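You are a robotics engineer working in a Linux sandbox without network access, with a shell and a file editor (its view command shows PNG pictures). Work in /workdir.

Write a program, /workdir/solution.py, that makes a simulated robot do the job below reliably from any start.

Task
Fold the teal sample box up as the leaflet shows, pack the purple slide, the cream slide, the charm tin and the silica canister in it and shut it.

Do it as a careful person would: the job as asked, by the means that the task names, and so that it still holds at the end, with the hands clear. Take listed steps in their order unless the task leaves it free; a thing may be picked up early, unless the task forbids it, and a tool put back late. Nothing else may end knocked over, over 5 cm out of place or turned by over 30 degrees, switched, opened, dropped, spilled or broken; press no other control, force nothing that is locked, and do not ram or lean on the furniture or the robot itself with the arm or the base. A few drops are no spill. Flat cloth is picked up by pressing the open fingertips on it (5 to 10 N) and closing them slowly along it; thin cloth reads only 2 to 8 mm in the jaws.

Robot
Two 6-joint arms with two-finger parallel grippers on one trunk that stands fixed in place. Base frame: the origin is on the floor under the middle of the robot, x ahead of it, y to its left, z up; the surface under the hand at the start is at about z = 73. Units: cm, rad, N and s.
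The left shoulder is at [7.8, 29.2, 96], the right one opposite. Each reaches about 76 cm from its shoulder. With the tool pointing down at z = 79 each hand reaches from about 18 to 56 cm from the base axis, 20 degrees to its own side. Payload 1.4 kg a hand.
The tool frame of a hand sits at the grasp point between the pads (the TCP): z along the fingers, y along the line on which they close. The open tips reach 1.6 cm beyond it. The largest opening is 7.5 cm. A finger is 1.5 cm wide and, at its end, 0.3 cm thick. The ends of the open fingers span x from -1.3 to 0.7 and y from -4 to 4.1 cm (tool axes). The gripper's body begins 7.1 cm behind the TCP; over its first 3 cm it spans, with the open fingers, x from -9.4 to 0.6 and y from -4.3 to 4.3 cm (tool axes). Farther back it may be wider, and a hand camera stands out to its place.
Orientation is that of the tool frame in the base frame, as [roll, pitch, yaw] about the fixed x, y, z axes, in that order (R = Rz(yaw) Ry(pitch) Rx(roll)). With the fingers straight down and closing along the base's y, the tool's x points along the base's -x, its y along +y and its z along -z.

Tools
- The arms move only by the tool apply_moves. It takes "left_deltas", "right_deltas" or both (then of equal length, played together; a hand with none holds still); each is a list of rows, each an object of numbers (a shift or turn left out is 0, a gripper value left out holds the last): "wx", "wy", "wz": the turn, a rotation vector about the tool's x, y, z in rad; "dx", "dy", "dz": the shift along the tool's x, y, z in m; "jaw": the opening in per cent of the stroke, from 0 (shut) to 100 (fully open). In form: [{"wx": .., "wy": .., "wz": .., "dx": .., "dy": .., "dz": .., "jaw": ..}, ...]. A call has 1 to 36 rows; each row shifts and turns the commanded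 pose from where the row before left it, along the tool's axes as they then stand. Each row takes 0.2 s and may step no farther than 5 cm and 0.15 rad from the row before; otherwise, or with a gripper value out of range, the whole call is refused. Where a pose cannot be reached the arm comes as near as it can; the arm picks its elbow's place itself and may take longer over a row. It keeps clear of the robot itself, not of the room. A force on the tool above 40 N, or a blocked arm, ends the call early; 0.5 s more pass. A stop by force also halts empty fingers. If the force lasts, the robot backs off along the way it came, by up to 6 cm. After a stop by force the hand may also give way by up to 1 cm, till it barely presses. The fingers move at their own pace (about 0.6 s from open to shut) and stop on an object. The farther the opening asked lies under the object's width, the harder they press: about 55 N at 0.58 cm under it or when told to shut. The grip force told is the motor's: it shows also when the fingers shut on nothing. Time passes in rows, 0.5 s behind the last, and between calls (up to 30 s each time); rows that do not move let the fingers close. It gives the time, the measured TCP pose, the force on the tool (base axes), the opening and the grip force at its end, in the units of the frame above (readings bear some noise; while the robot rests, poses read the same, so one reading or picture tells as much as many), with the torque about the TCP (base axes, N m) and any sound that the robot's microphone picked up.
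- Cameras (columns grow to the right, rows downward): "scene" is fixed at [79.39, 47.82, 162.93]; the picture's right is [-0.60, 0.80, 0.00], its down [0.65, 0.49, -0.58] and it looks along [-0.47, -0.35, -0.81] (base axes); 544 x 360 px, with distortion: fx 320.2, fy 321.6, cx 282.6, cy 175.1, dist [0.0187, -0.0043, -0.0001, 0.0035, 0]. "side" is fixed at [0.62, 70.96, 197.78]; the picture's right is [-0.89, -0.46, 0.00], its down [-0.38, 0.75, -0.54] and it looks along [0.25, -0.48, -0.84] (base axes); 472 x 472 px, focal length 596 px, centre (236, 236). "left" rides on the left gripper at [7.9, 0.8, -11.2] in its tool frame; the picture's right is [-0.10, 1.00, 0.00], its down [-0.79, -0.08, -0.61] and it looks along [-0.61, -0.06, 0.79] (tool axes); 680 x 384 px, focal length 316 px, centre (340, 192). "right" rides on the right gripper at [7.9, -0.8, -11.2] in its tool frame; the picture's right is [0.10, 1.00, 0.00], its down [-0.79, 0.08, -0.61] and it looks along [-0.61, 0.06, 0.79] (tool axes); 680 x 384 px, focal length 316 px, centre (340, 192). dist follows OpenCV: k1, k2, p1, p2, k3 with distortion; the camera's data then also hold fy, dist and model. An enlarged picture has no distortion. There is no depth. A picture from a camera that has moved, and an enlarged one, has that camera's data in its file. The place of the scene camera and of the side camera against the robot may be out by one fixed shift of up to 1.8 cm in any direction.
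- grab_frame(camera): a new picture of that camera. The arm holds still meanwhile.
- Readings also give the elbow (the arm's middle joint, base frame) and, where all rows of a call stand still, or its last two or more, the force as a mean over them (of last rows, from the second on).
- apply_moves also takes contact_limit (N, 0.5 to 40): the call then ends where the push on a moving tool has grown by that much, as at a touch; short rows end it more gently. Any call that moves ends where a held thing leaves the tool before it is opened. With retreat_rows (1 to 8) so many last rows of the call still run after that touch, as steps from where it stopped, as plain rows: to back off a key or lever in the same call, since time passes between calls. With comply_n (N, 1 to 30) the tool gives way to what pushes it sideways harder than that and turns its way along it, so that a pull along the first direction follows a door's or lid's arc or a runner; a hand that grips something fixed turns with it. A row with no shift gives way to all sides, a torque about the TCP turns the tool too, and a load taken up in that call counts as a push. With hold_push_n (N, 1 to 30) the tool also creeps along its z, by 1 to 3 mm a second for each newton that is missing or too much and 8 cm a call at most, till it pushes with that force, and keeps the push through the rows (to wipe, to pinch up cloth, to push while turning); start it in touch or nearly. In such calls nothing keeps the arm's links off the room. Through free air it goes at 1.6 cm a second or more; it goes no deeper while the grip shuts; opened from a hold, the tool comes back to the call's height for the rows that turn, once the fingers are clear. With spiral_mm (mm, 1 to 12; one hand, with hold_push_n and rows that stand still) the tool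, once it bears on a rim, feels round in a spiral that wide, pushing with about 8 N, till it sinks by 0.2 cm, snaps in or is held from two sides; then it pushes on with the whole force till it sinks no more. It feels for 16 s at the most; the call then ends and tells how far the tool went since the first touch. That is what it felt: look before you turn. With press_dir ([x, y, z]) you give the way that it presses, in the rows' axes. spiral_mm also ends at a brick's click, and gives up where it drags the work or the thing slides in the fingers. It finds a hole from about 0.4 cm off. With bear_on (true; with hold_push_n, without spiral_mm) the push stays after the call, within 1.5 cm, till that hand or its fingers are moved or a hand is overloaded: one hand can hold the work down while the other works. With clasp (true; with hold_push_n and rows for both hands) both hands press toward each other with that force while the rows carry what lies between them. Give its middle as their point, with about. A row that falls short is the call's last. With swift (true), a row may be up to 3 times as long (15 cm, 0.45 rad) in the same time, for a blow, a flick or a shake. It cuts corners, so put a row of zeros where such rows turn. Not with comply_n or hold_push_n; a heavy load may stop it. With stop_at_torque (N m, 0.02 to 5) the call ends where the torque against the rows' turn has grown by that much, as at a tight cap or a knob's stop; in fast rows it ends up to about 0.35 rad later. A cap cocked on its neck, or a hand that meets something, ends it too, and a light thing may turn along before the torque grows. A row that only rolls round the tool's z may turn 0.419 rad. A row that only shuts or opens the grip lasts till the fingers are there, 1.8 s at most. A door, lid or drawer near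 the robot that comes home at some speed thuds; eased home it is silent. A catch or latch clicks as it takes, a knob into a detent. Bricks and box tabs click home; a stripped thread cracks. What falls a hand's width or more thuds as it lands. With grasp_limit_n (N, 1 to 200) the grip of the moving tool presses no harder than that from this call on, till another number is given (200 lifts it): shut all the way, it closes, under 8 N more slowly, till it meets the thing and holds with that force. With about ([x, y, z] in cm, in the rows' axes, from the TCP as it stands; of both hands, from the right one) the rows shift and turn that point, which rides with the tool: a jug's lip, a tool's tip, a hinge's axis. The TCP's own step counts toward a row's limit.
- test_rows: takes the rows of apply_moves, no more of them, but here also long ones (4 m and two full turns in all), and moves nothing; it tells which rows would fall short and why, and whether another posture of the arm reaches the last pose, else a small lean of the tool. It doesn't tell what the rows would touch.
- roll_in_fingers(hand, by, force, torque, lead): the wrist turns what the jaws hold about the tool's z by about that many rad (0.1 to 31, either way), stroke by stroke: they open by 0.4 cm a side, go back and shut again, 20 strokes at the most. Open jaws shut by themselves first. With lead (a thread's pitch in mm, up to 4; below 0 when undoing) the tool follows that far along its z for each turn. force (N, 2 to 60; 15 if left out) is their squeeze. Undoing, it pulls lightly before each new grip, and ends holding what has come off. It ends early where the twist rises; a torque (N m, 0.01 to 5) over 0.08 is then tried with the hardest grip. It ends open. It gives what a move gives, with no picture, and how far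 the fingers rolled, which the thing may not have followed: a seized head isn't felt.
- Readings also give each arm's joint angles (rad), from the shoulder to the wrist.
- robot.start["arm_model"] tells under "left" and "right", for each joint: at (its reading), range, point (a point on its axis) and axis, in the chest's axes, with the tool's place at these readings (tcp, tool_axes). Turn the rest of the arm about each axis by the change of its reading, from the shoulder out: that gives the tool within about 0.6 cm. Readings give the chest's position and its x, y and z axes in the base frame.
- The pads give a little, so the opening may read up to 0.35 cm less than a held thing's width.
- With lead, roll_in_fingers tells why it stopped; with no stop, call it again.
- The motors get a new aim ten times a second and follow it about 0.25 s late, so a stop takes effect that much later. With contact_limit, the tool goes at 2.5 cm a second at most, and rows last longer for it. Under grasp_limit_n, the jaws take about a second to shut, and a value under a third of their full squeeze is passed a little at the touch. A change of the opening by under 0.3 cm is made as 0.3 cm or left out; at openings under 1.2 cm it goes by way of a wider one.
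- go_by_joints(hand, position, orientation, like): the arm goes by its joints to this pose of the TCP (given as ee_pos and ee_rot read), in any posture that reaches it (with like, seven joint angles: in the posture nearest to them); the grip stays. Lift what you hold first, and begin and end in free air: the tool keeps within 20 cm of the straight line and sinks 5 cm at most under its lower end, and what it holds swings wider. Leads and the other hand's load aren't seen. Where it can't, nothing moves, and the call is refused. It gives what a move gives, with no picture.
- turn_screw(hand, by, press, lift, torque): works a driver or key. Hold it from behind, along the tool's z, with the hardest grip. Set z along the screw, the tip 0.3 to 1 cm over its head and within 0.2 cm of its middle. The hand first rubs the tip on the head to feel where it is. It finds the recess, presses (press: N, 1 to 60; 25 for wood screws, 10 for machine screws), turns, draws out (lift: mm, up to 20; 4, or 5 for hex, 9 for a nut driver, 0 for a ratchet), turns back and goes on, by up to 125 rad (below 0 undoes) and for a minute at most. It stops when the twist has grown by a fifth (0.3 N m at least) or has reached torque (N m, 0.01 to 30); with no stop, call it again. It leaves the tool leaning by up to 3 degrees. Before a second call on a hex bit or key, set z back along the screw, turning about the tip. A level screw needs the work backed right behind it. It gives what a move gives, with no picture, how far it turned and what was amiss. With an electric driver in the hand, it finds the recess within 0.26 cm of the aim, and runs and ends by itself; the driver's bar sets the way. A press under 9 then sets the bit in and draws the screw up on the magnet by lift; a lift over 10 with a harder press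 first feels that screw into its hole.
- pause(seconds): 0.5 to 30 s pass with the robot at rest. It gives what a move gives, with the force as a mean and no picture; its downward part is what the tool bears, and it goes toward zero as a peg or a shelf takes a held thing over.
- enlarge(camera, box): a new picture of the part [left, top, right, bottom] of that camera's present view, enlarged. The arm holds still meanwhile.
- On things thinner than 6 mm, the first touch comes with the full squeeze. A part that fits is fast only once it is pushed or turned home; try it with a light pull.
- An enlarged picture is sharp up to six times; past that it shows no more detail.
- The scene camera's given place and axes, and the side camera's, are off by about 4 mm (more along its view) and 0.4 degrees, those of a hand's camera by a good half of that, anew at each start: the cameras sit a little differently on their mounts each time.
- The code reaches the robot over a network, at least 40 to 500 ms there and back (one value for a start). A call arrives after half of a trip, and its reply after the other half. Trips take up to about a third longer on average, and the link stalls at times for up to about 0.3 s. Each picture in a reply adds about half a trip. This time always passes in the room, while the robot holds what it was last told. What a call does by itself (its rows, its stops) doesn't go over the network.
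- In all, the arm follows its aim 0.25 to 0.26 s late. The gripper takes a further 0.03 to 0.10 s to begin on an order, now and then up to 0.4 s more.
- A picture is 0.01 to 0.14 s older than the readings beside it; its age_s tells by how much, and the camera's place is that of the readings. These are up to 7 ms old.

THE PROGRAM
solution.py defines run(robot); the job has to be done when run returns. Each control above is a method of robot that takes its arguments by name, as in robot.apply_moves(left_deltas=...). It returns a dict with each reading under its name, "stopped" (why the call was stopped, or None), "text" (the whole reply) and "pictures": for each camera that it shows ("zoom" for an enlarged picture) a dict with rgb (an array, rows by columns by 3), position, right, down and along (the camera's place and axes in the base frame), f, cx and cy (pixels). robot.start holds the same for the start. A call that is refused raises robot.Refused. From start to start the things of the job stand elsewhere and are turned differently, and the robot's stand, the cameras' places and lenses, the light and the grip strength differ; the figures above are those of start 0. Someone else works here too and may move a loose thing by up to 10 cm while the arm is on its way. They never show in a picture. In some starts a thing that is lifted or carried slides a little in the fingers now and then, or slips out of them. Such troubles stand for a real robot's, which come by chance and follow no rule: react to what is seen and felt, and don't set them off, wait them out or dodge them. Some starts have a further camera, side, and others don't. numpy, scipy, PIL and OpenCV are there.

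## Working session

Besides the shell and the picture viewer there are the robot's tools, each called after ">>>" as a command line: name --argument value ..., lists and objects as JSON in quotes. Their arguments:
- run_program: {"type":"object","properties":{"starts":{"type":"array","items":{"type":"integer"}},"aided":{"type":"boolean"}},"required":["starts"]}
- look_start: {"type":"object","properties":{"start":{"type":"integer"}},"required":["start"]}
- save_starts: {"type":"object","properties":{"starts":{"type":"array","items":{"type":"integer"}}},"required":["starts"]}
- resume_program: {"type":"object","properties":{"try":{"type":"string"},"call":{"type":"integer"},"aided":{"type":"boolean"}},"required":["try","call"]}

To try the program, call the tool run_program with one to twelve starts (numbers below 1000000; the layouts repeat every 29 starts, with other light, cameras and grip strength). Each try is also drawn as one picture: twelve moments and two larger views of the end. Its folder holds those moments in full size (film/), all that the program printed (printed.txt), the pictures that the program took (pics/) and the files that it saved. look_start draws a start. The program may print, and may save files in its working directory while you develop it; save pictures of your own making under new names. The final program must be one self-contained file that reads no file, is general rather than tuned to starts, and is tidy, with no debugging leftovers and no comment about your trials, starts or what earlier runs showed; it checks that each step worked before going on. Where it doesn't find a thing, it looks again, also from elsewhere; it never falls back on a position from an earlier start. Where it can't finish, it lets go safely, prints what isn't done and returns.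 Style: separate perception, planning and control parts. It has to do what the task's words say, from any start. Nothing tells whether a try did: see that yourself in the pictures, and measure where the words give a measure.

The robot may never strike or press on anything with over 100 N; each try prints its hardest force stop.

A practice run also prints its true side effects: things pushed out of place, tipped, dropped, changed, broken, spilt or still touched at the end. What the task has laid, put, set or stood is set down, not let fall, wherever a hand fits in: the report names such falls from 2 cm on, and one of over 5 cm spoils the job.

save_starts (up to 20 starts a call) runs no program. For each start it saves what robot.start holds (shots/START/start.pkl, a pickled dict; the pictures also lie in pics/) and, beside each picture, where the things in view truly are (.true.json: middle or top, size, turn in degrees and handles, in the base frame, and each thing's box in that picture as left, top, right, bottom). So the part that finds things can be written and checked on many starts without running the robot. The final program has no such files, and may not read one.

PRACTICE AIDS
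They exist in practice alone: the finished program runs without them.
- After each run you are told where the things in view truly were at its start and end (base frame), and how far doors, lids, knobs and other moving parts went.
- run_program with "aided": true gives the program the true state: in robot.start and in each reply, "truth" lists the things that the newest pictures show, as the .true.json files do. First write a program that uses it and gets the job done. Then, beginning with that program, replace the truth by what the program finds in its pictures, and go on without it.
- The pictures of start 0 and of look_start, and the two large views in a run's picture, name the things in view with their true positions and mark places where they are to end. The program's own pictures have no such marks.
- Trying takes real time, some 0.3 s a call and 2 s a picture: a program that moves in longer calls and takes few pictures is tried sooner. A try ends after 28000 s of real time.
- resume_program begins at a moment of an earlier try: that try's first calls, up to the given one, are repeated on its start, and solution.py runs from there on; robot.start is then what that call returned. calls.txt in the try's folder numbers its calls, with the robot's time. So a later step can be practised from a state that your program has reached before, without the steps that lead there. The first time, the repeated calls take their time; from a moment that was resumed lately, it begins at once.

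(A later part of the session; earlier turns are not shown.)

```bash
cd /workdir && cat src/d_control.py && cat dev/dbg.py && cat dev/go.sh && cat mk.sh
```

```text
# ======================================================================================================
# Control
# ======================================================================================================

MOST_ROWS = 36


def row_between(A, B):
    step = inverse(A) @ B
    values = (*step[:3, 3] / 100, *turn_vector(step[:3, :3]))
    return dict(zip(("dx", "dy", "dz", "wx", "wy", "wz"), map(float, values)))


def legs(starts, goals, pace):
    """For each hand the poses from its start to its goal, in as many even steps as the slowest needs."""
    gaps = [gap(starts[hand], goals[hand]) for hand in goals]
    count = max(math.ceil(max(distance / pace, angle / min(0.145, 0.04 * pace), 1)) for distance, angle in gaps)
    return [{hand: between(starts[hand], goals[hand], (i + 1) / count) for hand in goals} for i in range(count)]


class Stopped(Exception):
    """A move ended early."""


class Arms:
    """Turns aims into rows, and keeps track of what is commanded and what is read."""

    def __init__(self, robot, belief):
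        self.robot, self.belief = robot, belief
        self.grips = dict.fromkeys(HANDS, FULL_GRIP)
        self.carrying = dict.fromkeys(HANDS, False)
        self.clicks = 0
        self.take(robot.start)
        self.commands = dict(self.poses)
        self.told_openings = dict(self.openings)

    def take(self, reading):
        self.reading = reading
        self.clicks += str(reading.get("heard")).count("click")
        self.poses = {hand: read_pose(reading, hand) for hand in HANDS}
        self.joints = {hand: self.belief.arms[hand].solve(self.poses[hand])[0] for hand in HANDS}
        self.openings = {hand: reading[hand + "_gripper_width"] for hand in HANDS}

    def tool(self, hand):
        """Where the tool truly is."""
        return self.belief.arms[hand].tool(self.belief.actual(hand, self.joints[hand]))

    def view(self, camera):
        picture = self.robot.grab_frame(camera=camera)["pictures"][camera]
        return View(camera, picture, self.joints, self.openings)

    def trailing(self, hand, aim):
        """How far the tool trails an aim along its push, and how far one more newton would bring it."""
        arm, way = self.belief.arms[hand], unit(aim.push)
        joints = self.belief.actual(hand, self.joints[hand])
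        levers = arm.torques(joints, aim.at, way)
        tool = arm.tool(joints - LINK_GIVE * arm.torques(joints, aim.at, aim.push))
        return (moved(aim.pose, aim.at) - moved(tool, aim.at)) @ way, 100 * levers ** 2 @ (MOTOR_GIVE + LINK_GIVE)

    def follow(self, hand, aims):
        """Takes the aims in turn; at those that are felt, the push is fitted to what the card needs."""
        extra, batch = 0.0, []
        for aim in aims:
            if not (aim.feel and np.any(aim.push)):
                batch.append(aim)
            else:
                planned = np.linalg.norm(aim.push)
                aim = replace(aim, push=max(planned + extra, 0.1) * unit(aim.push))
                self.pass_through({hand: batch + [aim]})
                lag, give = self.trailing(hand, aim)
                extra, batch = np.clip(extra + 0.7 * lag / give, -0.8 * planned, 8), []
        if batch:
            self.pass_through({hand: batch})

    def pass_through(self, aims):
        """Takes the hands through equally long lists of aims, in step; the first hand's set pace and grip."""
        goals = {hand: self.belief.arms[hand].tool(commanded_joints(self.belief, hand, aims[hand])[0]) for hand in aims}
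        for grip, leading in itertools.groupby(enumerate(next(iter(aims.values()))), lambda item: item[1].grip):
            path, last = [], self.commands
            for i, aim in leading:
                goal, openings = {hand: goals[hand][i] for hand in aims}, {hand: aims[hand][i].opening for hand in aims}
                path += [(poses, openings) for poses in legs(last, goal, aim.pace) + [goal] * aim.wait]
                last = goal
            self.play(path, grip)

    def play(self, path, grip):
        """Plays a path of (poses, openings). Card that slides out of the fingers does not end it.

        A stop makes both arms go slack, so a hand that holds the box down has to lean on it anew.
        """
        while path:
            wanted = dict(self.commands)
            why = self.send(path[:MOST_ROWS], grip)
            if not why:
                path = path[MOST_ROWS:]
                continue
            row = re.search(r"row (\d+)", why)
            if "left the tool" not in why or not row or any(self.carrying[hand] for hand in path[0][0]):
                raise Stopped(why)
            path = path[min(int(row.group(1)), len(path) - 1):]
            for goals in ({hand: wanted[hand] for hand in HANDS if hand not in path[0][0]}, path[0][0]):
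                if goals:
                    self.send([(poses, self.told_openings | path[0][1]) for poses in legs(self.commands, goals, 3)], None)

    def send(self, path, grip):
        """One call of the robot; returns why it ended early, if it did."""
        arguments = {}
        for hand in path[0][0]:
            rows = arguments[hand + "_deltas"] = []
            for poses, openings in path:
                rows.append(row_between(self.commands[hand], poses[hand]))
                if len(rows) == 1 or openings[hand] != self.told_openings[hand]:
                    rows[-1]["jaw"] = float(np.clip(100 * openings[hand] / FULL_OPENING, 0, 100))
                self.commands[hand], self.told_openings[hand] = poses[hand], openings[hand]
            if grip not in (None, self.grips[hand]):
                arguments["grasp_limit_n"] = self.grips[hand] = grip
        self.take(self.robot.apply_moves(**arguments))
        why = self.reading["stopped"] or ("out of reach" if "out of reach" in self.reading["text"] else None)
        if why:
            self.commands = dict(self.poses)
        return why

    def travel(self, hand, poses, aim):
        """Takes a hand through free air to an aim."""
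        aims = [Aim(T, aim.opening, pace=4, grip=aim.grip) for T in poses]
        self.follow(hand, aims[:-1] + [replace(aim, pace=2.5, wait=2)])
        distance, angle = gap(self.commands[hand], self.poses[hand])
        if distance > 0.6 or angle > 0.025:
            self.commands[hand] = self.poses[hand]
            self.follow(hand, [replace(aim, wait=2)])

    def set_fingers(self, hand, opening):
        if abs(opening - self.told_openings[hand]) > 0.5:
            self.play([({hand: self.commands[hand]}, {hand: opening})] * 4, FULL_GRIP)

    def allows(self, paths):
        """Asks the robot whether the hands can take these poses, one after the other, with the fingers as they are."""
        total = sum(len(path) for path in paths.values())
        rows, done = {}, 0
        for hand, path in paths.items():
            poses = [self.commands[hand], *path]
            moves = [row_between(a, b) for a, b in zip(poses, poses[1:])]
            rows[hand + "_deltas"] = [{"dx": 0.0}] * done + moves + [{"dx": 0.0}] * (total - done - len(moves))
            done += len(moves)
        try:
            return not any("fall short" in key for key in self.robot.test_rows(**rows))
        except self.robot.Refused:
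            return False


# ---------------------------------------------------------------- development only
import pickle, sys, time, os, traceback
np.set_printoptions(precision=2, suppress=True, linewidth=200)
TRUE_NAMES={'front':'front wall','top':'wall top','inner':'inner wall','back':'back wall','lid':'lid','flap':'lid flap','side+':'right side','side-':'left side','front ear+':'right front ear','front ear-':'left front ear','back ear+':'right back ear','back ear-':'left back ear','wing+':'right lid wing','wing-':'left lid wing'}
def short(n): return ''.join(w[0] for w in n[:-1].split())+n[-1] if n[-1] in '+-' else n
def f1(v): return '['+' '.join(f'{x:.1f}' for x in v)+']'
def f2(v): return '['+' '.join(f'{x:.2f}' for x in v)+']'
MUTE=set(); LOUD=False; CHEAT=False
class Spy:
    """wraps the robot: counts calls, keeps the truth, logs"""
    def __init__(s,robot,n=0):
        s.r=robot; s.start=robot.start; s.n=n; s.truth={}; s.fresh=set(); s.log=open('log.txt','w'); s.see(robot.start); s.Refused=robot.Refused; s.views=[]; s.mute=MUTE
    def see(s,r):
        if r.get('truth'):
            t={t['name'].replace('teal sample box','').strip() or 'box':t for t in r['truth']}; s.truth.update(t); s.fresh=set(t)
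    def __getattr__(s,name):
        def call(**kw):
            r=getattr(s.r,name)(**kw); s.n+=1; s.see(r)
            if name=='test_rows': s.log.write(f"{s.n} test {[ (k,v[:150]) for k,v in r.items() if 'short' in k]}\n")
            elif name!='grab_frame' and name!='enlarge':
                snd=[l for l in r['text'].split('\n') if 'sound' in l.lower() or 'heard' in l.lower() or 'click' in l.lower()]
                if 'out of reach' in r['text']: snd+=[re.sub(r'[\[\]]','',l)[:300] for l in r['text'].split('\n') if 'out of reach' in l]
                s.log.write(f"{s.n} {name} {[k for k in kw]} {r['stopped']} {snd} {s.line()}\n")
                if LOUD and (snd or r['stopped']): print('   call',s.n,r['stopped'],snd)
                if LOUD and 'out of reach' in r['text']: print('   call',s.n,[l[:400] for l in r['text'].split('\n') if 'out of reach' in l])
            s.log.flush(); return r
        return call
    def angles(s): return {k:s.truth[v]['now'] for k,v in TRUE_NAMES.items() if v in s.truth}
    def place(s): b=s.truth['box']; return [b['centre'][0],b['centre'][1],b['yaw']]
    def line(s):
        if 'box' not in s.truth: return ''
        b=s.truth['box']
        return f1(s.place())+(f" t{b['tilt']}" if b['tilt'] else '')+' '+' '.join(f"{short(k)}={a:.0f}"+('' if TRUE_NAMES[k] in s.fresh else '?') for k,a in s.angles().items() if abs(a)>0.5 and k not in s.mute)
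def cheat(belief,spy):
    belief.forget(belief.slots['place'],(.04,.04,.3),spy.place()); belief.expect(spy.angles(),0.5)
def drawn(view,box,k=1):
    im=cv2.resize(view.rgb,None,fx=k,fy=k,interpolation=cv2.INTER_CUBIC)
    for c in cv2.findContours(view.hidden,cv2.RETR_LIST,cv2.CHAIN_APPROX_SIMPLE)[0]: cv2.polylines(im,[c*k],True,(90,90,255),1)
    for n,p in PANELS.items():
        X=moved(box.frames[n],lifted(p.outline,CARD/2))
        for a,b in zip(X,np.roll(X,-1,0)):
            if view.local(a)[2]>2 and view.local(b)[2]>2:
                cv2.line(im,*[tuple(int(t) for t in np.round(((view.pixels(q)+.5)*k-.5)*8)) for q in(a,b)],(255,255,0),1,cv2.LINE_AA,3)
    return im
def save_png(name,im): cv2.imwrite(name,im[...,::-1])
def dump_state(spy,belief,arms,name,extra=None):
    st=dict(spy.start); st['pictures']={h:{k:v for k,v in st['pictures'][h].items() if k!='rgb'} for h in HANDS}
    pickle.dump(dict(n=spy.n,start=st,mean=belief.mean,cov=belief.cov,last=belief.last_joints,cmd=arms.commands,told=arms.told_openings,grips=arms.grips,reading={k:v for k,v in arms.reading.items() if k!='pictures'},truth=spy.truth,extra=extra),open(f'ck_{name}.pkl','wb'))
    if name!=str(name) or name[0]!='c': spy.log.write(f'{spy.n} CK {name}\n')
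def load_state(robot,path):
    d=pickle.load(open(path,'rb')); spy=Spy(robot,d['n']); spy.start=d['start']; spy.truth=d['truth']|spy.truth
    belief=Belief(d['start']); belief.mean,belief.cov,belief.last_joints=d['mean'],d['cov'],d['last']
    arms=Arms(spy,belief); arms.take(d['reading']); arms.commands,arms.told_openings,arms.grips=d['cmd'],d['told'],d['grips']
    return spy,belief,arms,d['extra']
def desc(s,box=None):
    T=s.aims[min(2,len(s.aims)-1)].pose
    if box: T=inverse(box.place)@T
    return f"{s.hand} m={s.merit:.2f} p={f1(T[:3,3])} z={f2(T[:3,2])} x={f2(T[:3,0])}"
class DevJob(Job):
    def setup(s,robot,ck=None):
        if ck:
            s.spy,s.belief,s.arms,extra=load_state(robot,ck); s.view=s.table=None; s.samples={}; s.other_shapes=[]; s.tried=[]
            if extra:
                s.table=Table.__new__(Table); s.table.__dict__.update(extra['table'])
                s.samples={x.name:x.at(extra['samples'][x.name]) for x in SAMPLES if x.name in extra['samples']}
                s.belief.cameras=extra['cameras']; s.arms.clicks=extra.get('clicks',0)
        else:
            s.spy=Spy(robot); Job.__init__(s,s.spy)
        s.tally=[]; return s
    def note(s,*a): s.spy.log.write(f"{s.spy.n} ## "+' '.join(map(str,a))+'\n'); s.spy.log.flush()
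    def repeat(s,what,done,move,expected,*watched,**kw):
        n=[0]
        def counted():
            n[0]+=1; s.note('TRY',what,watched,n[0]); s.ck(f'c{s.spy.n}_{getattr(s,"step",1)-1}')
            try: move()
            except Stopped as e: s.note('STOPPED',e); s.tally.append('!'+str(e)[:60]); raise
        try: Job.repeat(s,what,done,counted,expected,*watched,**kw)
        finally:
            if n[0]: s.tally.append((short(watched[0]) if watched else what.split()[1])+(f"={s.box.angles[watched[0]]:.0f}" if watched else '')+(f'x{n[0]}' if n[0]>1 else ''))
    def drag(s,goal): s.note('DRAG',f1(place_of(s.box.place)),f1(goal)); Job.drag(s,goal)
    def begin(s,stroke): s.note('BEGIN',desc(stroke,stroke.aims[0].box)); return Job.begin(s,stroke)
    def carry(s,sample,places,into_box):
        s.note('CARRY',sample.name,f1(sample.place),into_box); s.tally.append(sample.name[:4]+('>box' if into_box else '>table'))
        try: Job.carry(s,sample,places,into_box)
        except Stopped as e: s.note('STOPPED',e); s.tally.append('!'+str(e)[:60]); raise
        except Unreachable as e: s.tally.append('(no way)'); raise
    def take_up(s,g):
        s.note('GRASP',desc(g)); r=Job.take_up(s,g); s.note('HELD',r,s.arms.openings[g.hand]); return r
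    def sighted(s,views,sample):
        r=Job.sighted(s,views,sample); t=s.spy.truth.get(sample.name)
        s.note('SIGHT',sample.name,r and f1(r.place),t and f1([*t['centre'],t['yaw'],t['tilt']])); return r
    def items(s):
        B=inverse(flat_pose(*s.spy.place())) if 'box' in s.spy.truth else np.eye(4)
        return ' '.join(f"{x.name[:4]}{f1(moved(B,s.spy.truth[x.name]['centre']))}"+(f"t{s.spy.truth[x.name]['tilt']}" if s.spy.truth[x.name]['tilt'] else '') for x in SAMPLES if x.name in s.spy.truth)
    def play(s,a=0,b=99):
        for i,(name,step) in list(enumerate(s.steps()))[a:b]:
            t=time.time(); s.note('STEP',name); s.tally=[]; s.step=i
            try: step()
            except (Unfinished,Stopped) as e:
                print('FAIL',name,s.spy.n,e,*s.tally,s.spy.line()); s.withdraw(); return False
            except Exception: print('CRASH',name,s.spy.n,traceback.format_exc()[-900:]); return False
            if s.tally or i==0: print(i,f'c{s.spy.n}',*s.tally,*([f1(place_of(s.table.frame))] if i==0 else []))
            s.ck(i)
        s.park(*HANDS); print('END',s.spy.line(),s.items()); return True
    def look(s,hand,*a,**k):
        pre=copy.deepcopy((s.belief.mean,s.belief.cov,s.belief.last_joints)); fit=Job.look(s,hand,*a,**k); v=s.view
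        e=s.belief['place']-s.spy.place() if 'box' in s.spy.truth else np.zeros(3); e[2]=wrapped(e[2])
        t=s.spy.angles(); bad=' '.join(f"{short(n)}{s.box.angles[n]:.0f}/{t[n]:.0f}" for n in t if TRUE_NAMES[n] in s.spy.fresh and abs(t[n]-s.box.angles[n])>3)
        s.spy.log.write(f"{s.spy.n} LOOK {hand} {fit.share() if fit else -1:.2f} n{fit.fitting.sum() if fit else 0} err{f1(e)} {bad}\n")
        cv2.imwrite(f'v{s.spy.n:03d}_{hand}.jpg',drawn(v,s.box)[...,::-1])
        pickle.dump((v.camera,v.told,v.focal,v.centre,v.rgb,v.joints,v.openings,s.spy.truth,s.spy.fresh,s.belief.mean,pre),open(f'v{s.spy.n:03d}_{hand}.vw','wb'))
        if CHEAT:
            wrong={n:t[n] for n in t if TRUE_NAMES[n] in s.spy.fresh and abs(t[n]-s.box.angles[n])>max(4,2*s.belief.spread(n))}
            if wrong: s.belief.expect(wrong,1); s.tally.append('~'+','.join(short(n) for n in wrong)+f'@{s.spy.n}')
        return fit
    def sync(s,tag=''):
        s.spy.grab_frame(camera='scene'); print(tag,s.spy.n,s.spy.line())
    def ck(s,name): dump_state(s.spy,s.belief,s.arms,name,dict(table=s.table.__dict__,samples={k:v.place for k,v in s.samples.items()},cameras=s.belief.cameras,clicks=s.arms.clicks) if s.table else None)
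    def say(s,tag,h):
        M=inverse(s.box.place)@s.arms.tool(h); w=s.arms.openings[h]; r=s.arms.reading
        print(tag,*[f1(moved(M,(-.45,sg*w/2,1.6))) for sg in(1,-1)],'w',w,'F',np.round(s.box.place[:3,:3].T@r.get(h+'_mean force',r[h+'_ft_force']),0),s.spy.line())
def devjob(robot,ck=None): return DevJob.__new__(DevJob).setup(robot,ck)
_take=Arms.take
def _logged_take(s,r):
    _take(s,r)
    if hasattr(s,'commands') and isinstance(s.robot,Spy):
        s.robot.log.write('      '+' | '.join(f"{h[0]} gap {gap(s.commands[h],s.poses[h])[0]:.1f} {np.degrees(gap(s.commands[h],s.poses[h])[1]):.0f}d F{f1(r.get(h+'_mean force',r[h+'_ft_force']))} w{s.openings[h]}" for h in HANDS)+'\n')
Arms.take=_logged_take
def stepwise(j,hand,aims,tag=''):
    for i,a in enumerate(aims):
        try: j.arms.follow(hand,[a])
        except Stopped as e: print('STOP',i,e); j.say(f'{tag}{i}',hand); return False
        j.say(f'{tag}{i} g{gap(j.arms.commands[hand],j.arms.poses[hand])[0]:.1f}',hand)
    return True
_trail=Arms.trailing
def _logged_trail(s,hand,aim):
    r=_trail(s,hand,aim); s.robot.log.write(f'      feel push {np.linalg.norm(aim.push):.1f} lag {r[0]:.2f} give {r[1]:.2f}\n'); return r
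Arms.trailing=_logged_trail
def steps(j,st,aims,names):
    orig=j.arms.pass_through; k=[0]
    def pt(d):
        (hand,batch),=d.items()
        for a in batch:
            orig({hand:[a]}); t=j.spy.angles(); M=inverse(j.box.place)@j.arms.tool(hand); w=j.arms.openings[hand]
            print(k[0],*[round(a.box.angles[n]) for n in names[:3]],'|',*[round(t[n]) for n in names],f1((moved(M,a.at)-moved(inverse(j.box.place)@a.pose,a.at))),f'w{w:.1f} G{j.arms.reading[hand+"_grasp_force"]:.0f} P{np.linalg.norm(a.push):.1f} g{gap(j.arms.commands[hand],j.arms.poses[hand])[0]:.1f}'); k[0]+=1
    j.arms.pass_through=pt
    try: j.arms.follow(st.hand,aims)
    finally: del j.arms.pass_through
def offjob(ck):
    class R: start={}; Refused=Exception
    os.makedirs('/workdir/tmp/mock',exist_ok=True); ck=os.path.abspath(ck); here=os.getcwd(); os.chdir('/workdir/tmp/mock'); j=devjob(R(),ck); os.chdir(here); return j
def why(j,strokes,n=6):
    out=[]
    for s in strokes:
        s.joints,m,strain=commanded_joints(j.belief,s.hand,s.aims)
        ms=j.belief.arms[s.hand].solve(np.array([a.pose for a in s.aims]))[1]
        cs=[clearance(replace(s,aims=[a]),j.obstacles) for a in s.aims] if m>0 else [-9]
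        out.append((min(m,.05)+min(min(cs),.5)/100,f"{desc(s,j.box)} margin {m:.2f}@{ms.argmin()} strain {strain:.2f} clear {min(cs):.1f}@{np.argmin(cs)}"))
    for _,l in sorted(out,reverse=True)[:n]: print(l)
def midjob(robot,run,ck,vw,n):
    """resume in the middle of a step: table and samples from a checkpoint, belief from before a look, arms at rest"""
    j=devjob(robot,f'/workdir/runs/{run}/ck_{ck}.pkl'); v=pickle.load(open(f'/workdir/runs/{run}/{vw}.vw','rb'))
    j.belief.mean,j.belief.cov,j.belief.last_joints=v[-1]; j.spy.truth=v[7]|{}; j.spy.see(robot.start); j.spy.n=n
    j.arms.take(robot.start); j.arms.commands=dict(j.arms.poses); j.arms.told_openings=dict(j.arms.openings); j.arms.grips=dict.fromkeys(HANDS,0)
    return j
def measured(j,hand,tag=''):
    """fingertips in the box's frame as a picture shows them, with the joints free"""
    b=copy.deepcopy(j.belief); v=j.arms.view(hand); b.expect(j.spy.angles(),1); b.carry_play(hand,v.joints[hand]); b.loosen((hand,'play'),np.radians([1]*6))
    b.locate(v); hide_arms(v,b); fit=max((b.fit(v,b.mean,(30,20,12,8,8,5,3)[k:]) for k in(0,2,3)),key=Fit.score); b.mean=fit.mean; b.locate(v)
    cv2.imwrite(f'm{j.spy.n:03d}.jpg',drawn(v,b.box)[...,::-1]); w=j.arms.openings[hand]
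    def tips(bb):
        M=inverse(bb.box.place)@bb.arms[hand].tool(bb.actual(hand,v.joints[hand])); return ' '.join(f2(moved(M,(lowest_corner(M[:3,:3]),sg*w/2,1.6))) for sg in(1,-1))
    print(tag,j.spy.n,f'{fit.share():.2f}','seen',tips(b),'read',tips(j.belief),'w',w,flush=True)
#!/bin/bash
# go.sh [RUN_START:STEP | RUN_START:cCALL ...]: dev build that runs from the start, or resumes from whichever of these checkpoints matches
cd /workdir; l=""
for a in "$@"; do r=${a%%_*}; s=${a#*_}; d=/workdir/runs/$(printf %03d $r)_start${s%%:*}; k=${a##*:}; f=$(ls $d/ck_$k.pkl $d/ck_${k}_*.pkl 2>/dev/null | head -1); l="$l'$f',"; echo $f $(grep " CK $k\$" $d/log.txt); done
sed "s#^CKS=.*#CKS=[$l]#" dev/full.py > dev/r.py; ./mk.sh dev/r.py
#!/bin/bash
cd /workdir; cat src/[a-z]_*.py ${1:+dev/dbg.py} "$@" > solution.py; python3 -m py_compile solution.py
```

```bash
cd /workdir && grep -E "##|LOOK" runs/102_start0/log.txt | cut -c1-260 | tail -32; ls runs/102_start0
```

```text
123 ## BEGIN right m=0.00 p=[0.3 22.0 1.9] z=[0.17 0.00 -0.98] x=[0.98 0.03 0.17]
125 LOOK right 1.00 n93 err[-0.3 -0.6 -1.4] 
130 LOOK right 0.99 n167 err[-0.2 -0.6 -1.4] 
130 ## TRY the box cannot be slid () 4
130 ## DRAG [38.7 6.9 178.6] [39.0 7.0 180.0]
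132 ## BEGIN left m=0.00 p=[0.3 -17.0 1.9] z=[0.17 0.00 -0.98] x=[0.98 0.02 0.17]
134 LOOK left 1.00 n62 err[-0.3 -0.5 -1.4] 
134 ## BEGIN right m=0.00 p=[0.3 22.0 1.9] z=[0.17 0.00 -0.98] x=[0.98 0.02 0.17]
136 LOOK right 1.00 n100 err[-0.3 -0.5 -1.3] 
141 LOOK right 1.00 n167 err[-0.2 -0.6 -1.4] 
143 ## BEGIN left m=-1.30 p=[13.5 -4.6 1.8] z=[-0.03 -0.26 -0.97] x=[0.01 -0.97 0.26]
145 LOOK left 1.00 n41 err[-0.2 -0.6 -1.5] 
152 LOOK left -1.00 n0 err[0.2 -0.9 -1.5] s+10/6
155 LOOK left 0.98 n227 err[-0.2 -0.5 -1.0] 
157 ## BEGIN right m=0.00 p=[-0.0 17.3 1.9] z=[0.01 -0.50 -0.87] x=[-0.02 0.87 -0.50]
159 LOOK right 0.96 n158 err[-0.2 -0.6 -1.2] 
160 ## BEGIN left m=-0.55 p=[12.3 4.2 1.8] z=[0.00 0.50 -0.87] x=[-0.00 -0.87 -0.50]
162 LOOK left 0.92 n106 err[-0.1 -0.6 -1.2] 
177 LOOK left 0.97 n306 err[-0.1 -0.7 -1.0] 
177 ## TRY the side+ wall does not stand ('side+',) 2
179 ## BEGIN left m=0.00 p=[-4.0 -4.9 1.9] z=[-0.01 0.26 -0.97] x=[-0.03 0.97 0.26]
181 LOOK left 0.96 n89 err[-0.1 -0.8 -1.1] 
182 ## BEGIN right m=-0.05 p=[8.3 4.4 7.7] z=[-0.33 -0.26 -0.91] x=[-0.09 0.97 -0.24]
184 LOOK right 0.74 n78 err[-0.1 -0.8 -1.1] 
202 LOOK left 0.79 n239 err[-0.2 -0.7 -1.2] s+87/92 fe+-14/-38 be+-14/-38
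206 LOOK right -1.00 n0 err[-0.2 -0.7 -1.2] s+87/92 fe+-14/-38 be+-14/-38
210 LOOK left 0.86 n258 err[-0.1 -0.5 -1.2] s+84/92 fe+-12/-38 be+-11/-38
214 LOOK right 0.85 n221 err[0.1 -0.6 -0.8] s+84/92 fe+-12/-38 be+-11/-38
217 LOOK right 0.69 n90 err[-0.1 -0.3 -0.6] s+87/92 fe+-14/-38 be+-14/-38
221 LOOK left 0.88 n112 err[0.2 -0.5 -1.1] s+87/92 fe+-14/-38 be+-14/-38
224 LOOK left 0.79 n218 err[-0.1 -0.6 -0.8] s+84/92 fe+-12/-38 be+-11/-38
228 LOOK right 0.82 n80 err[-0.2 -0.5 -0.7] s+84/92 fe+-12/-38 be+-11/-38
calls.txt
ck_0.pkl
ck_1.pkl
ck_c107_1.pkl
ck_c118_1.pkl
ck_c130_1.pkl
ck_c177_1.pkl
ck_c46_1.pkl
ck_c94_1.pkl
film
film.png
log.txt
pics
printed.txt
solution.py
v003_left.jpg
v003_left.vw
v005_left.jpg
v005_left.vw
v007_left.jpg
v007_left.vw
v009_left.jpg
v009_left.vw
v011_left.jpg
v011_left.vw
v013_left.jpg
v013_left.vw
v015_left.jpg
v015_left.vw
v017_right.jpg
v017_right.vw
v019_right.jpg
v019_right.vw
v021_right.jpg
v021_right.vw
v023_right.jpg
v023_right.vw
v025_right.jpg
v025_right.vw
v027_right.jpg
v027_right.vw
v029_right.jpg
v029_right.vw
v032_left.jpg
v032_left.vw
v035_left.jpg
v035_left.vw
v038_left.jpg
v038_left.vw
v046_left.jpg
v046_left.vw
v050_left.jpg
v050_left.vw
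v052_right.jpg
v052_right.vw
v058_right.jpg
v058_right.vw
v062_left.jpg
v062_left.vw
v069_left.jpg
v069_left.vw
v073_right.jpg
v073_right.vw
v076_left.jpg
v076_left.vw
v094_left.jpg
v094_left.vw
v098_left.jpg
v098_left.vw
v100_right.jpg
v100_right.vw
v107_right.jpg
v107_right.vw
v111_left.jpg
v111_left.vw
v113_right.jpg
v113_right.vw
v118_right.jpg
v118_right.vw
v123_left.jpg
v123_left.vw
v125_right.jpg
v125_right.vw
v130_right.jpg
v130_right.vw
v134_left.jpg
v134_left.vw
v136_right.jpg
v136_right.vw
v141_right.jpg
v141_right.vw
v145_left.jpg
v145_left.vw
v152_left.jpg
v152_left.vw
v155_left.jpg
v155_left.vw
v159_right.jpg
v159_right.vw
v162_left.jpg
v162_left.vw
v177_left.jpg
v177_left.vw
v181_left.jpg
v181_left.vw
v184_right.jpg
v184_right.vw
v202_left.jpg
v202_left.vw
v206_right.jpg
v206_right.vw
v210_left.jpg
v210_left.vw
v214_right.jpg
v214_right.vw
v217_right.jpg
v217_right.vw
v221_left.jpg
v221_left.vw
v224_left.jpg
v224_left.vw
v228_right.jpg
v228_right.vw
```

```bash
cd /workdir && cat src/c_planning.py | sed -n 1,420p
```

```text
# ======================================================================================================
# Planning: strokes of a hand, and how well they fit
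# ======================================================================================================

MOST_LAG = np.array([0.16, 0.16, 0.16, 0.19, 0.18, 0.18])  # rad; a joint that lags much more counts as blocked
FULL_GRIP = 200


@dataclass
class Aim:
    """A waypoint: the tool's true pose, and the force that it is to exert there with its point `at`."""
    pose: np.ndarray
    opening: float
    box: Box = None  # the shape of the box by then
    push: np.ndarray = (0, 0, 0)
    at: np.ndarray = (0, 0, FINGER_TIP)
    pace: float = 1.0  # cm a row on the way there
    wait: int = 0  # still rows once there
    grip: float = FULL_GRIP
    feel: bool = False  # whether to check there if the push was right


@dataclass
class Stroke:
    """The waypoints of one hand from free air to free air; its fingers may touch the named panels."""
    hand: str
    aims: list
    touches: tuple = ()
    merit: float = 0.0
    margin: float = 0.0  # room that it needs beyond the usual
    joints: np.ndarray = None

    @property
    def widest(self):
        return max(aim.opening for aim in self.aims)

    def is_like(self, stroke):
        if (self.hand, self.touches, len(self.aims)) != (stroke.hand, stroke.touches, len(stroke.aims)):
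            return False
        distance, angle = gap(*(inverse(aim.box.place) @ aim.pose for aim in (self.aims[2], stroke.aims[2])))
        return distance < 10 and angle < 0.12


def displaced(stroke, motion):
    """The same stroke on something that has moved."""
    return replace(stroke, aims=[replace(aim, pose=motion @ aim.pose, push=motion[:3, :3] @ aim.push) for aim in stroke.aims])


def commanded_joints(belief, hand, aims):
    """The joint commands that bring the soft, miscalibrated arm to the aims, their least margin,
    and by what factor the hardest push is more than the arm can give."""
    arm = belief.arms[hand]
    joints, margin = arm.solve(np.array([aim.pose for aim in aims]))
    torques = arm.torques(joints, [aim.at for aim in aims], [aim.push for aim in aims])
    strain = np.maximum(1, (abs(torques) * MOTOR_GIVE / MOST_LAG).max(1, keepdims=True))
    torques /= strain
    joints = joints - belief.joint_errors(hand, joints - belief[hand, "offset"]) + torques * (MOTOR_GIVE + LINK_GIVE)
    if margin.min() < 0 or abs(np.diff(joints, axis=0)).max(initial=0) > 1.6:
        return joints, -1, strain.max()
    return joints, arm.solve(arm.tool(joints))[1].min(), strain.max()


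def finger_span(back):
    """The tool's x at the two edges of a finger, so far back from its end."""
    return np.maximum(-0.55 - 1.2 * back, -9.4), 0.55


def finger_distance(points, opening):
    """Lower bound of the distance from points in the tool's frame to the wedge-shaped fingers."""
    x, y, back = points[:, 0], abs(points[:, 1]) - opening / 2, FINGER_TIP - points[:, 2]
    low, high = finger_span(back)
    return np.max([-y, (y - 0.3 - 0.32 * back) * 0.95, x - high, (low - x) * 0.64, -back, back - 9], 0)


def body_distance(points):
    def to_block(centre, half):
        return np.linalg.norm(np.maximum(abs(points - centre) - half, 0), axis=1)

    return np.minimum(to_block((-4.4, 0, -13.1), (5, 4.5, 6)), to_block((5, 0, -13), (5.5, 2.4, 2.6)))


BODY_CORNERS = np.array([*itertools.product((0.6, -9.4), (-4.5, 4.5), (-6, -19)),
                         *((x, y, z) for x, z in ((9.7, -9.9), (11, -11.8), (10.5, -15.6)) for y in (-2.4, 2.4))])


def hand_points(aim):
    """Points on the surface of the hand at an aim."""
    fingers = [(x, side * (aim.opening / 2 + y), FINGER_TIP - back) for side in (1, -1) for back in np.arange(9)
               for x in np.linspace(*finger_span(back), 2 + back // 2) for y in (0, 0.3 + 0.32 * back)]
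    body = itertools.product(np.linspace(0.6, -9.4, 4), np.linspace(-4.5, 4.5, 4), np.linspace(-7.1, -19, 5))
    camera = itertools.product((3, 6, 8.5, 10.5), (-2.4, 0, 2.4), (-10.4, -13, -15.6))
    return moved(aim.pose, [*fingers, *body, *camera])


def hand_room(stroke, points):
    """Least room between a hand along its stroke and some points."""
    local = [(moved(inverse(aim.pose), points), aim.opening) for aim in stroke.aims]
    return min(min(finger_distance(p, opening).min(), body_distance(p).min()) for p, opening in local)


def clearance(stroke, obstacles):
    """Least room (cm) between the hand and all that it is not to touch."""
    room = 9.0
    for aim in stroke.aims:
        to_tool = inverse(aim.pose)
        others = moved(to_tool, np.vstack([aim.box.cloud(without=stroke.touches), obstacles]))
        everything = np.vstack([others, moved(to_tool, aim.box.cloud())])
        room = min(room, finger_distance(others, aim.opening).min() + 0.8, body_distance(everything).min() - 0.3,
                   moved(aim.pose, BODY_CORNERS)[:, 2].min() - TABLE - 0.5, 9 * (moved(aim.pose, TIP)[2] - TABLE + 0.3))
    return room


LINK_RADII = np.repeat([6.4, 6.4, 3.5], 5)


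def link_points(arm, joints):
    """Points along the forearm, the wrist and the hand."""
    _, points, axes = arm.chain(joints)
    ends = np.concatenate([points[:, 2:5], points[:, 4:5] + 14 * axes[:, 5:]], 1)
    shares = np.linspace(0, 1, 5)[:, None]
    return (ends[:, :3, None] + np.diff(ends, axis=1)[:, :, None] * shares).reshape(len(joints), -1, 3)


GUARD_BALLS = np.array([(9.5, 0, -12.5, 2.6), *((x, side * y, z, radius) for side in (1, -1) for x, y, z, radius in (
    (-1.3, 3.1, -2.2, 4.7), (0, 5.6, -5.7, 3), (-8.5, 5.6, -6.5, 3.1)))])


def trunk_room(arm, stroke):
    """Least room between an arm and the robot's platform, as the robot's own guard reckons it."""
    def distance(points):
        return np.hypot(np.maximum(points[..., 0] - 14.3, 0), np.maximum(points[..., 2] - 85.4, 0))

    centres = GUARD_BALLS[:, :3] * (1, 0.55 + 0.45 * stroke.widest / FULL_OPENING, 1)
    balls = np.array([moved(T, centres) for T in arm.tool(stroke.joints)])
    return min((distance(balls) - GUARD_BALLS[:, 3]).min(), (distance(link_points(arm, stroke.joints)) - 0.75 * LINK_RADII).min())


def arm_room(belief, first, second):
    a, b = (link_points(belief.arms[stroke.hand], stroke.joints).reshape(-1, len(LINK_RADII), 1, 3)
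            for stroke in (first, second))
    distances = np.linalg.norm(a[:, None] - b.swapaxes(1, 2), axis=-1)
    return (distances - LINK_RADII - LINK_RADII[:, None]).min()


def comfort(room, enough):
    """Zero where there is room enough, falling to -1 where there is none."""
    return -max(0.0, 1 - room / enough) ** 2


def ranked(belief, strokes, obstacles, keep=40):
    """The strokes that can be made, best first."""
    reachable = []
    for stroke in strokes:
        stroke.joints, margin, strain = commanded_joints(belief, stroke.hand, stroke.aims)
        if margin > 0.03 and (room := trunk_room(belief.arms[stroke.hand], stroke)) > 0:
            stroke.merit += comfort(margin, 0.2) + comfort(room, 2.5) - 4 * (strain - 1)
            reachable.append(stroke)
    clear = []
    for stroke in sorted(reachable, key=lambda stroke: -stroke.merit):
        room = clearance(stroke, obstacles) - stroke.margin
        if room > 0:
            stroke.merit += comfort(room, 1.5)
            clear.append(stroke)
        if len(clear) == keep:
            break
    return sorted(clear, key=lambda stroke: -stroke.merit)


def best_pairs(belief, strokes, holding, obstacles):
    """Pairs of a stroke and a hold of the other hand that leaves room for it, best first."""
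    strokes, pairs = ranked(belief, strokes, obstacles, 20), []
    for hand in {stroke.hand for stroke in strokes}:
        holds = ranked(belief, holding(other(hand)), obstacles, 150)
        for stroke in (stroke for stroke in strokes if stroke.hand == hand and holds):
            swept = np.vstack([aim.box.cloud(without=holds[0].touches) for aim in stroke.aims[::3]])
            for hold in holds:
                room = arm_room(belief, stroke, replace(hold, joints=hold.joints[-1:]))
                if room > -1:
                    lever = np.linalg.norm(hold.aims[-1].pose[:2, 3] - stroke.aims[2].pose[:2, 3])
                    pairs.append((stroke.merit + hold.merit + comfort(room, 7) - lever / 100, stroke, hold, swept))
    offered = []
    for _, stroke, hold, swept in sorted(pairs, key=lambda pair: -pair[0]):
        if (offered.count(id(stroke)) < 3 and clearance(replace(hold, aims=hold.aims[-1:]), swept) > 0.4
                and hand_room(stroke, hand_points(hold.aims[-1])) > 2):
            offered.append(id(stroke))
            yield stroke, hold


def route(arm, start, goal, obstacles, enough):
    """Free-air poses from one pose to another: up, across with the joints turning evenly, and down."""
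    def above(end, height):
        inward = unit((arm.foot - end[:3, 3]) * (1, 1, 0))
        rises = np.array([shifted(end, max(0, height - less - end[2, 3]) * EZ + pull * inward)
                          for less in (0, 3, 6) for pull in (0, 2, 4, 7)] + [end])
        return rises[np.argmax(np.append(arm.solve(rises[:-1])[1] > 0.03, True))]

    best = None
    for height in TABLE + np.array([12, 16, 21, 26, 32]):
        first, last = (arm.solve(above(end, height))[0] for end in (start, goal))
        poses = arm.tool(np.linspace(first, last, 2 + int(abs(last - first).max() / 0.2)))
        room = min(hand_room(Stroke("", [Aim(T, opening) for T in poses]), obstacles) for opening in (0, FULL_OPENING))
        if best is None or room > best[0] + 0.3:
            best = room, [*poses, goal]
        if room > enough:
            break
    return best[1]


SIGHT_LINES = np.array([toward(bearing) * cos(elevation) + EZ * sin(elevation) for elevation in (85, 72, 60, 48)
                        for bearing in range(0, 360, 90 if elevation > 80 else 30)])


def telling(box, name, lines):
    """Merits of sight lines for making out how far a panel is folded: across its crease, and a little off its plane."""
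    if name == "base":
        return lines[:, 2] / 2
    return lines[:, 2] / 2 - 6 * (abs(lines @ box.direction(EZ, name)) - 0.42) ** 2 - 2 * (lines[:, :2] @ box.crease(name)[1][:2]) ** 2


def viewing_strokes(belief, box, points, context, distances, liking):
    """Poses from which a hand's camera sees the points, and as much of their context, past its own fingers.

    `liking` gives the merits of directions from the points to the camera.
    """
    middle = points.mean(0)
    views = list(itertools.product(SIGHT_LINES, distances, range(0, 360, 30)))
    cameras = np.array([pose(middle + distance * line, tool_axes(-line, toward(roll + 1)) @ rotation(EX, -19))
                        for line, distance, roll in views])

    def shown(some):
        local = np.einsum("cpi,cij->cpj", some - cameras[:, None, :3, 3], cameras[:, :3, :3])
        u, v = np.moveaxis(local[..., :2] / np.maximum(local[..., 2:], 1), -1, 0)
        return ((abs(u) < 0.98) & (abs(v) < 0.56) & ((v < -0.17) | (abs(u) > 0.48 + 1.1 * v))).mean(1)

    merits = 3 * shown(points) + shown(context) + liking(np.array([line for line, _, _ in views]))
    for hand in HANDS:
        tools = cameras @ inverse(belief.cameras[hand])
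        joints, margin = belief.arms[hand].solve(tools)
        worth = np.where((margin > 0.1) & (tools[:, 2, 3] > TABLE + 7), merits - abs(joints[:, 4:]).sum(1) / 12, -np.inf)
        for i in np.argsort(-worth)[:40]:
            if np.isfinite(worth[i]):
                yield Stroke(hand, [Aim(tools[i], FULL_OPENING, box)], merit=worth[i], margin=2.5)


# ======================================================================================================
# Planning: the ways to fold
# ======================================================================================================

FOLDING_MOMENT = 0.55  # N cm for each cm of a crease's length


def panel_width(name):
    """How far the free edge lies from the crease, across the panel's middle."""
    panel = PANELS[name]
    reaches = (panel.outline - panel.hinge) @ np.array([-panel.axis[1], panel.axis[0]])
    return reaches[0 if name == "inner" else reaches.argmax()]


def lowest_corner(R):
    """The tool's x of that corner of a fingertip which hangs lowest."""
    return 0.55 if R[2, 0] < 0 else -0.55


def leaning(up, out, axis, lean, flip):
    """Fingers down, closing across the crease, and leaning along it."""
    return rotation(out, lean) @ tool_axes(-up, flip * axis)


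def lifting_strokes(box, name, places):
    """Raises a flat panel a little: one finger presses beside the crease, the other grips the free edge.

    Press and grip are eased as the hand leans over, to spare the wrist.
    """
    point, axis, out, up = box.fold_axes(name)
    span = panel_width(name) + 1.0
    wide, swings = span + 0.6, (44, 38) if name == "inner" else (33, 29)
    for hand, along, lean, flip, swing in itertools.product(HANDS, places, (-28, -15, 0, 15, 28), (1, -1), swings):
        R = leaning(up, out, axis, lean, flip)
        outer = np.sign(R[:, 1] @ out)
        foot = point + along * axis - 1.0 * out + CARD / 2 * up

        def aim(width, angle, opening, height=0.0, press=0, share=0.0, **more):
            tip = np.array([lowest_corner(R), -outer * width / 2, FINGER_TIP])
            return Aim(tool_pose(foot + height * up, rotation(axis, angle) @ R, tip), opening,
                       box.folded({name: max(angle, 0)}), -press * up, tip + outer * share * width * EY, **more)

        aims = [aim(wide, 0, wide, height=4), aim(wide, -2, wide, height=0.3, pace=1.5), aim(wide, -2, wide, press=12, share=0.5),
                aim(wide, -2, wide, press=25, share=0.3, wait=1, pace=1.5), aim(span, -2, 0, press=25, share=0.3, wait=7, grip=12),
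                aim(span, 5, 0, press=25, grip=12), aim(span, 12, 0, press=23, grip=12),
                aim(span, 20, 0, press=20, grip=9), aim(span, swing, 0, press=17, wait=3, grip=9),
                aim(wide - 0.5, swing, wide, press=6, wait=1, pace=2.5), aim(wide, swing - 4, wide, height=1, pace=2),
                aim(wide, 10, wide, height=1.5, pace=2.5), aim(wide, 5, wide, height=5, pace=2.5)]
        yield Stroke(hand, aims, touched_with(name), merit=(swing - swings[0]) / 20 - abs(lean) / 200)


def touched_with(name):
    return (*creases_under(name), "base", *children(name))


def children(name):
    return [child for child in CREASES if name in creases_under(child)[1:]]


def rest_angle(folded_to):
    """Where a crease springs back to from this angle."""
    return 0.56 * folded_to


def crease_moment(name, angle, rest):
    """What it takes (N cm) to bend a crease to this angle from where it rests."""
    panel = PANELS[name]
    springy = max(15, 0.75 * rest)
    return FOLDING_MOMENT * np.ptp(panel.outline @ panel.axis) * np.clip((angle - rest) / springy, 0, 1)


def sweeping_strokes(box, name, places, end, depth, presses=(), outermost=None, tilts=(20, 10, 0)):
    """Folds a raised panel over with the pad of the trailing finger, presses it down if told, and eases it back.

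    While the panel lies low, the pad leans on its edge so that friction takes it along.
    Where more panels follow, the pad slides under the outermost one like a ramp, so that they do not buckle.
    """
    point, axis, out, up = box.fold_axes(name)
    outermost = outermost or name
    edge = box.crease(outermost)[0] + panel_width(outermost) * np.cross(box.direction(EZ, outermost), axis) - point
    width, first = math.hypot(edge @ out, edge @ up), math.degrees(math.atan2(edge @ up, edge @ out))
    for hand, along, tilt, lean, flip in itertools.product(HANDS, places, tilts, (-30, -15, 0, 15, 30), (1, -1)):
        R = rotation(axis, -tilt) @ leaning(up, out, axis, lean, flip)
        tip = np.array([lowest_corner(R), np.sign(R[:, 1] @ out) * FULL_OPENING / 2, FINGER_TIP])
        down = -up * cos(tilt) - out * sin(tilt)

        def aim(angle, rest, aside=np.zeros(3), leans=1, **more):
            radial, normal = out * cos(angle) + up * sin(angle), up * cos(angle) - out * sin(angle)
            if angle < 90 - tilt:
                offset, lever = (width - 0.4) * radial + min(depth, (width * sin(angle) - 0.1) / cos(tilt)) * down, width
            else:
                offset, lever = (width - depth) * radial - CARD / 2 * normal, width - depth
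            push = normal * crease_moment(name, angle, rest) / lever - 1.5 * up * (width * sin(angle) < 1.2)
            push -= leans * radial * crease_moment(name, 90, 0) / width / math.tan(math.radians(min(angle + tilt + 15, 90)))
            return Aim(tool_pose(point + along * axis + offset + aside, R, tip), FULL_OPENING,
                       box.folded({name: angle}), push, tip, **more)

        rest = rest_angle(end)
        ready = aim(first, first, (1.6 + 1.6 * sin(tilt)) * out, 0)
        aims = [raised(ready, 5), ready, aim(first, first, pace=0.7, wait=1)]
        aims += [aim(angle, first, pace=0.7, feel=angle > 60) for angle in first + (end - first) * np.linspace(0.1, 1, 10) ** 1.3]
        aims += [aim(end, first, feel=True, wait=2)]
        way = unit(0.4 * unit(aims[-1].push) + 0.6 * R[:, 2] - 0.3 * EZ)
        aims += [replace(aims[-1], push=press * way, feel=False, wait=3) for press in presses]
        aims += [aim(angle, rest, pace=0.5 if presses else 1) for angle in np.linspace(end, rest - 14, 6)[1:]]
        aims += [aim(rest - 14, rest, -(depth + 0.5) * down, 0, pace=2)]
        aims += [raised(aims[-1], 3)]
        yield Stroke(hand, aims, touched_with(name), merit=(tilt - tilts[0]) / 60 - abs(lean) / 300)


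SHUT_FINGERS = np.array([(x, side * (0.3 + 0.32 * back), FINGER_TIP - back) for back in np.arange(0, 7, 0.25)
                         for x in np.linspace(*finger_span(back), 4) for side in (1, -1)])
TIP = np.array([0, 0, FINGER_TIP])


def touching(box, name, R, spot, rest, off=0.0, **more):
    """The aim at which the shut fingers, their tip over a spot (x, y) of a panel, meet its outer face."""
    frame, panel = box.frames[name], PANELS[name]
    local = (SHUT_FINGERS - TIP) @ R.T @ frame[:3, :3] + (*spot, 0)
    over = ((local[:, :2] > panel.outline.min(0)) & (local[:, :2] < panel.outline.max(0))).all(1)
    first = np.argmax(np.where(over, local[:, 2], -9))
    lever = np.cross(local[first] - (*panel.hinge, 0), EZ) @ (*panel.axis, 0)
    push = frame[:3, 2] * crease_moment(name, box.angles[name], rest) / max(lever, 2)
    tip = moved(frame, (*spot, -local[first, 2] - off))
    return Aim(tool_pose(tip, R, TIP), 0, box, push, SHUT_FINGERS[first], **more)


def raised(aim, by, **changes):
    return replace(aim, **dict(pose=shifted(aim.pose, by * EZ), push=np.zeros(3), wait=0, pace=2, feel=False) | changes)


def ear_strokes(box, name, end):
    """Carries an ear round its upright crease, then stands its side wall up again.

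    The fingers meet the ear low and far out: a push high up would tip the wall in and jam the ear on the floor.
    Toward the end the wall gives way outward.
    """
    side, first = PANELS[name].parent, box.angles[name]
    box = box.folded({side: 84})
    point, axis, out, inward = box.fold_axes(name)
    sx, sy = np.sign(PANELS[name].hinge)
    for hand, lean, overhang, facing in itertools.product(HANDS, (18, 27, 36), (-15, -5, 5, 15, 25), range(25, 151, 25)):
        fingers = -EZ - out * math.tan(math.radians(lean)) - inward * (1, 1, 0) * math.tan(math.radians(overhang))
        R = tool_axes(fingers, rotation(axis, facing) @ inward)

        def on_ear(angle, rest, **more):
            height, radius = (np.interp(angle, (40, 100), ends) for ends in ((1.7, 3.0), (4.5, 4.2)))
            spot = sx * (HALF_LENGTH + height), sy * (7.33 + radius)
            return touching(box.folded({name: angle, side: np.interp(angle, (90, 170), (84, 64))}), name, R, spot, rest, **more)

        def on_side(angle, **more):
            return touching(box.folded({side: angle, name: rest}), side, R, (sx * 14.8, sy * 4.5), 80, **more)

        rest = rest_angle(end)
        ready = on_ear(first - 20, first, off=1.5)
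        aims = [raised(ready, 6), ready]
        aims += [on_ear(angle, first, pace=0.7, feel=angle > 60) for angle in np.linspace(first, end, 9)]
        aims += [on_ear(end, first, feel=True, wait=2)]
        aims += [on_ear(angle, rest) for angle in np.linspace(end, rest - 25, 5)[1:]]
        ready = on_side(66, off=0.7)
        aims += [raised(aims[-1], 4.5), raised(ready, 3.2), ready, on_side(100, pace=0.7, wait=1), on_side(72, off=0.5, pace=0.5)]
        aims += [raised(aims[-1], 4)]
        contact = moved(inverse(aims[3].box.frames[name]) @ aims[3].pose, aims[3].at)
        tipping = (abs(contact[0]) - HALF_LENGTH) / (abs(contact[1]) - 7.33)
        yield Stroke(hand, aims, (side, *children(side)), merit=-2 * max(0, tipping - 0.4) - abs(facing - 75) / 200 - abs(overhang + 5) / 150)


def righting_strokes(box, side):
    """Stands a side wall up that leans outward."""
    point, axis, out, up = box.fold_axes(side)
    for hand, along, tilt, lean, flip in itertools.product(HANDS, (-3, 0, 3), (20, 10, 0), (-25, 0, 25), (1, -1)):
        R = rotation(axis, -tilt) @ leaning(up, out, axis, lean, flip)

        def aim(angle, **more):
```

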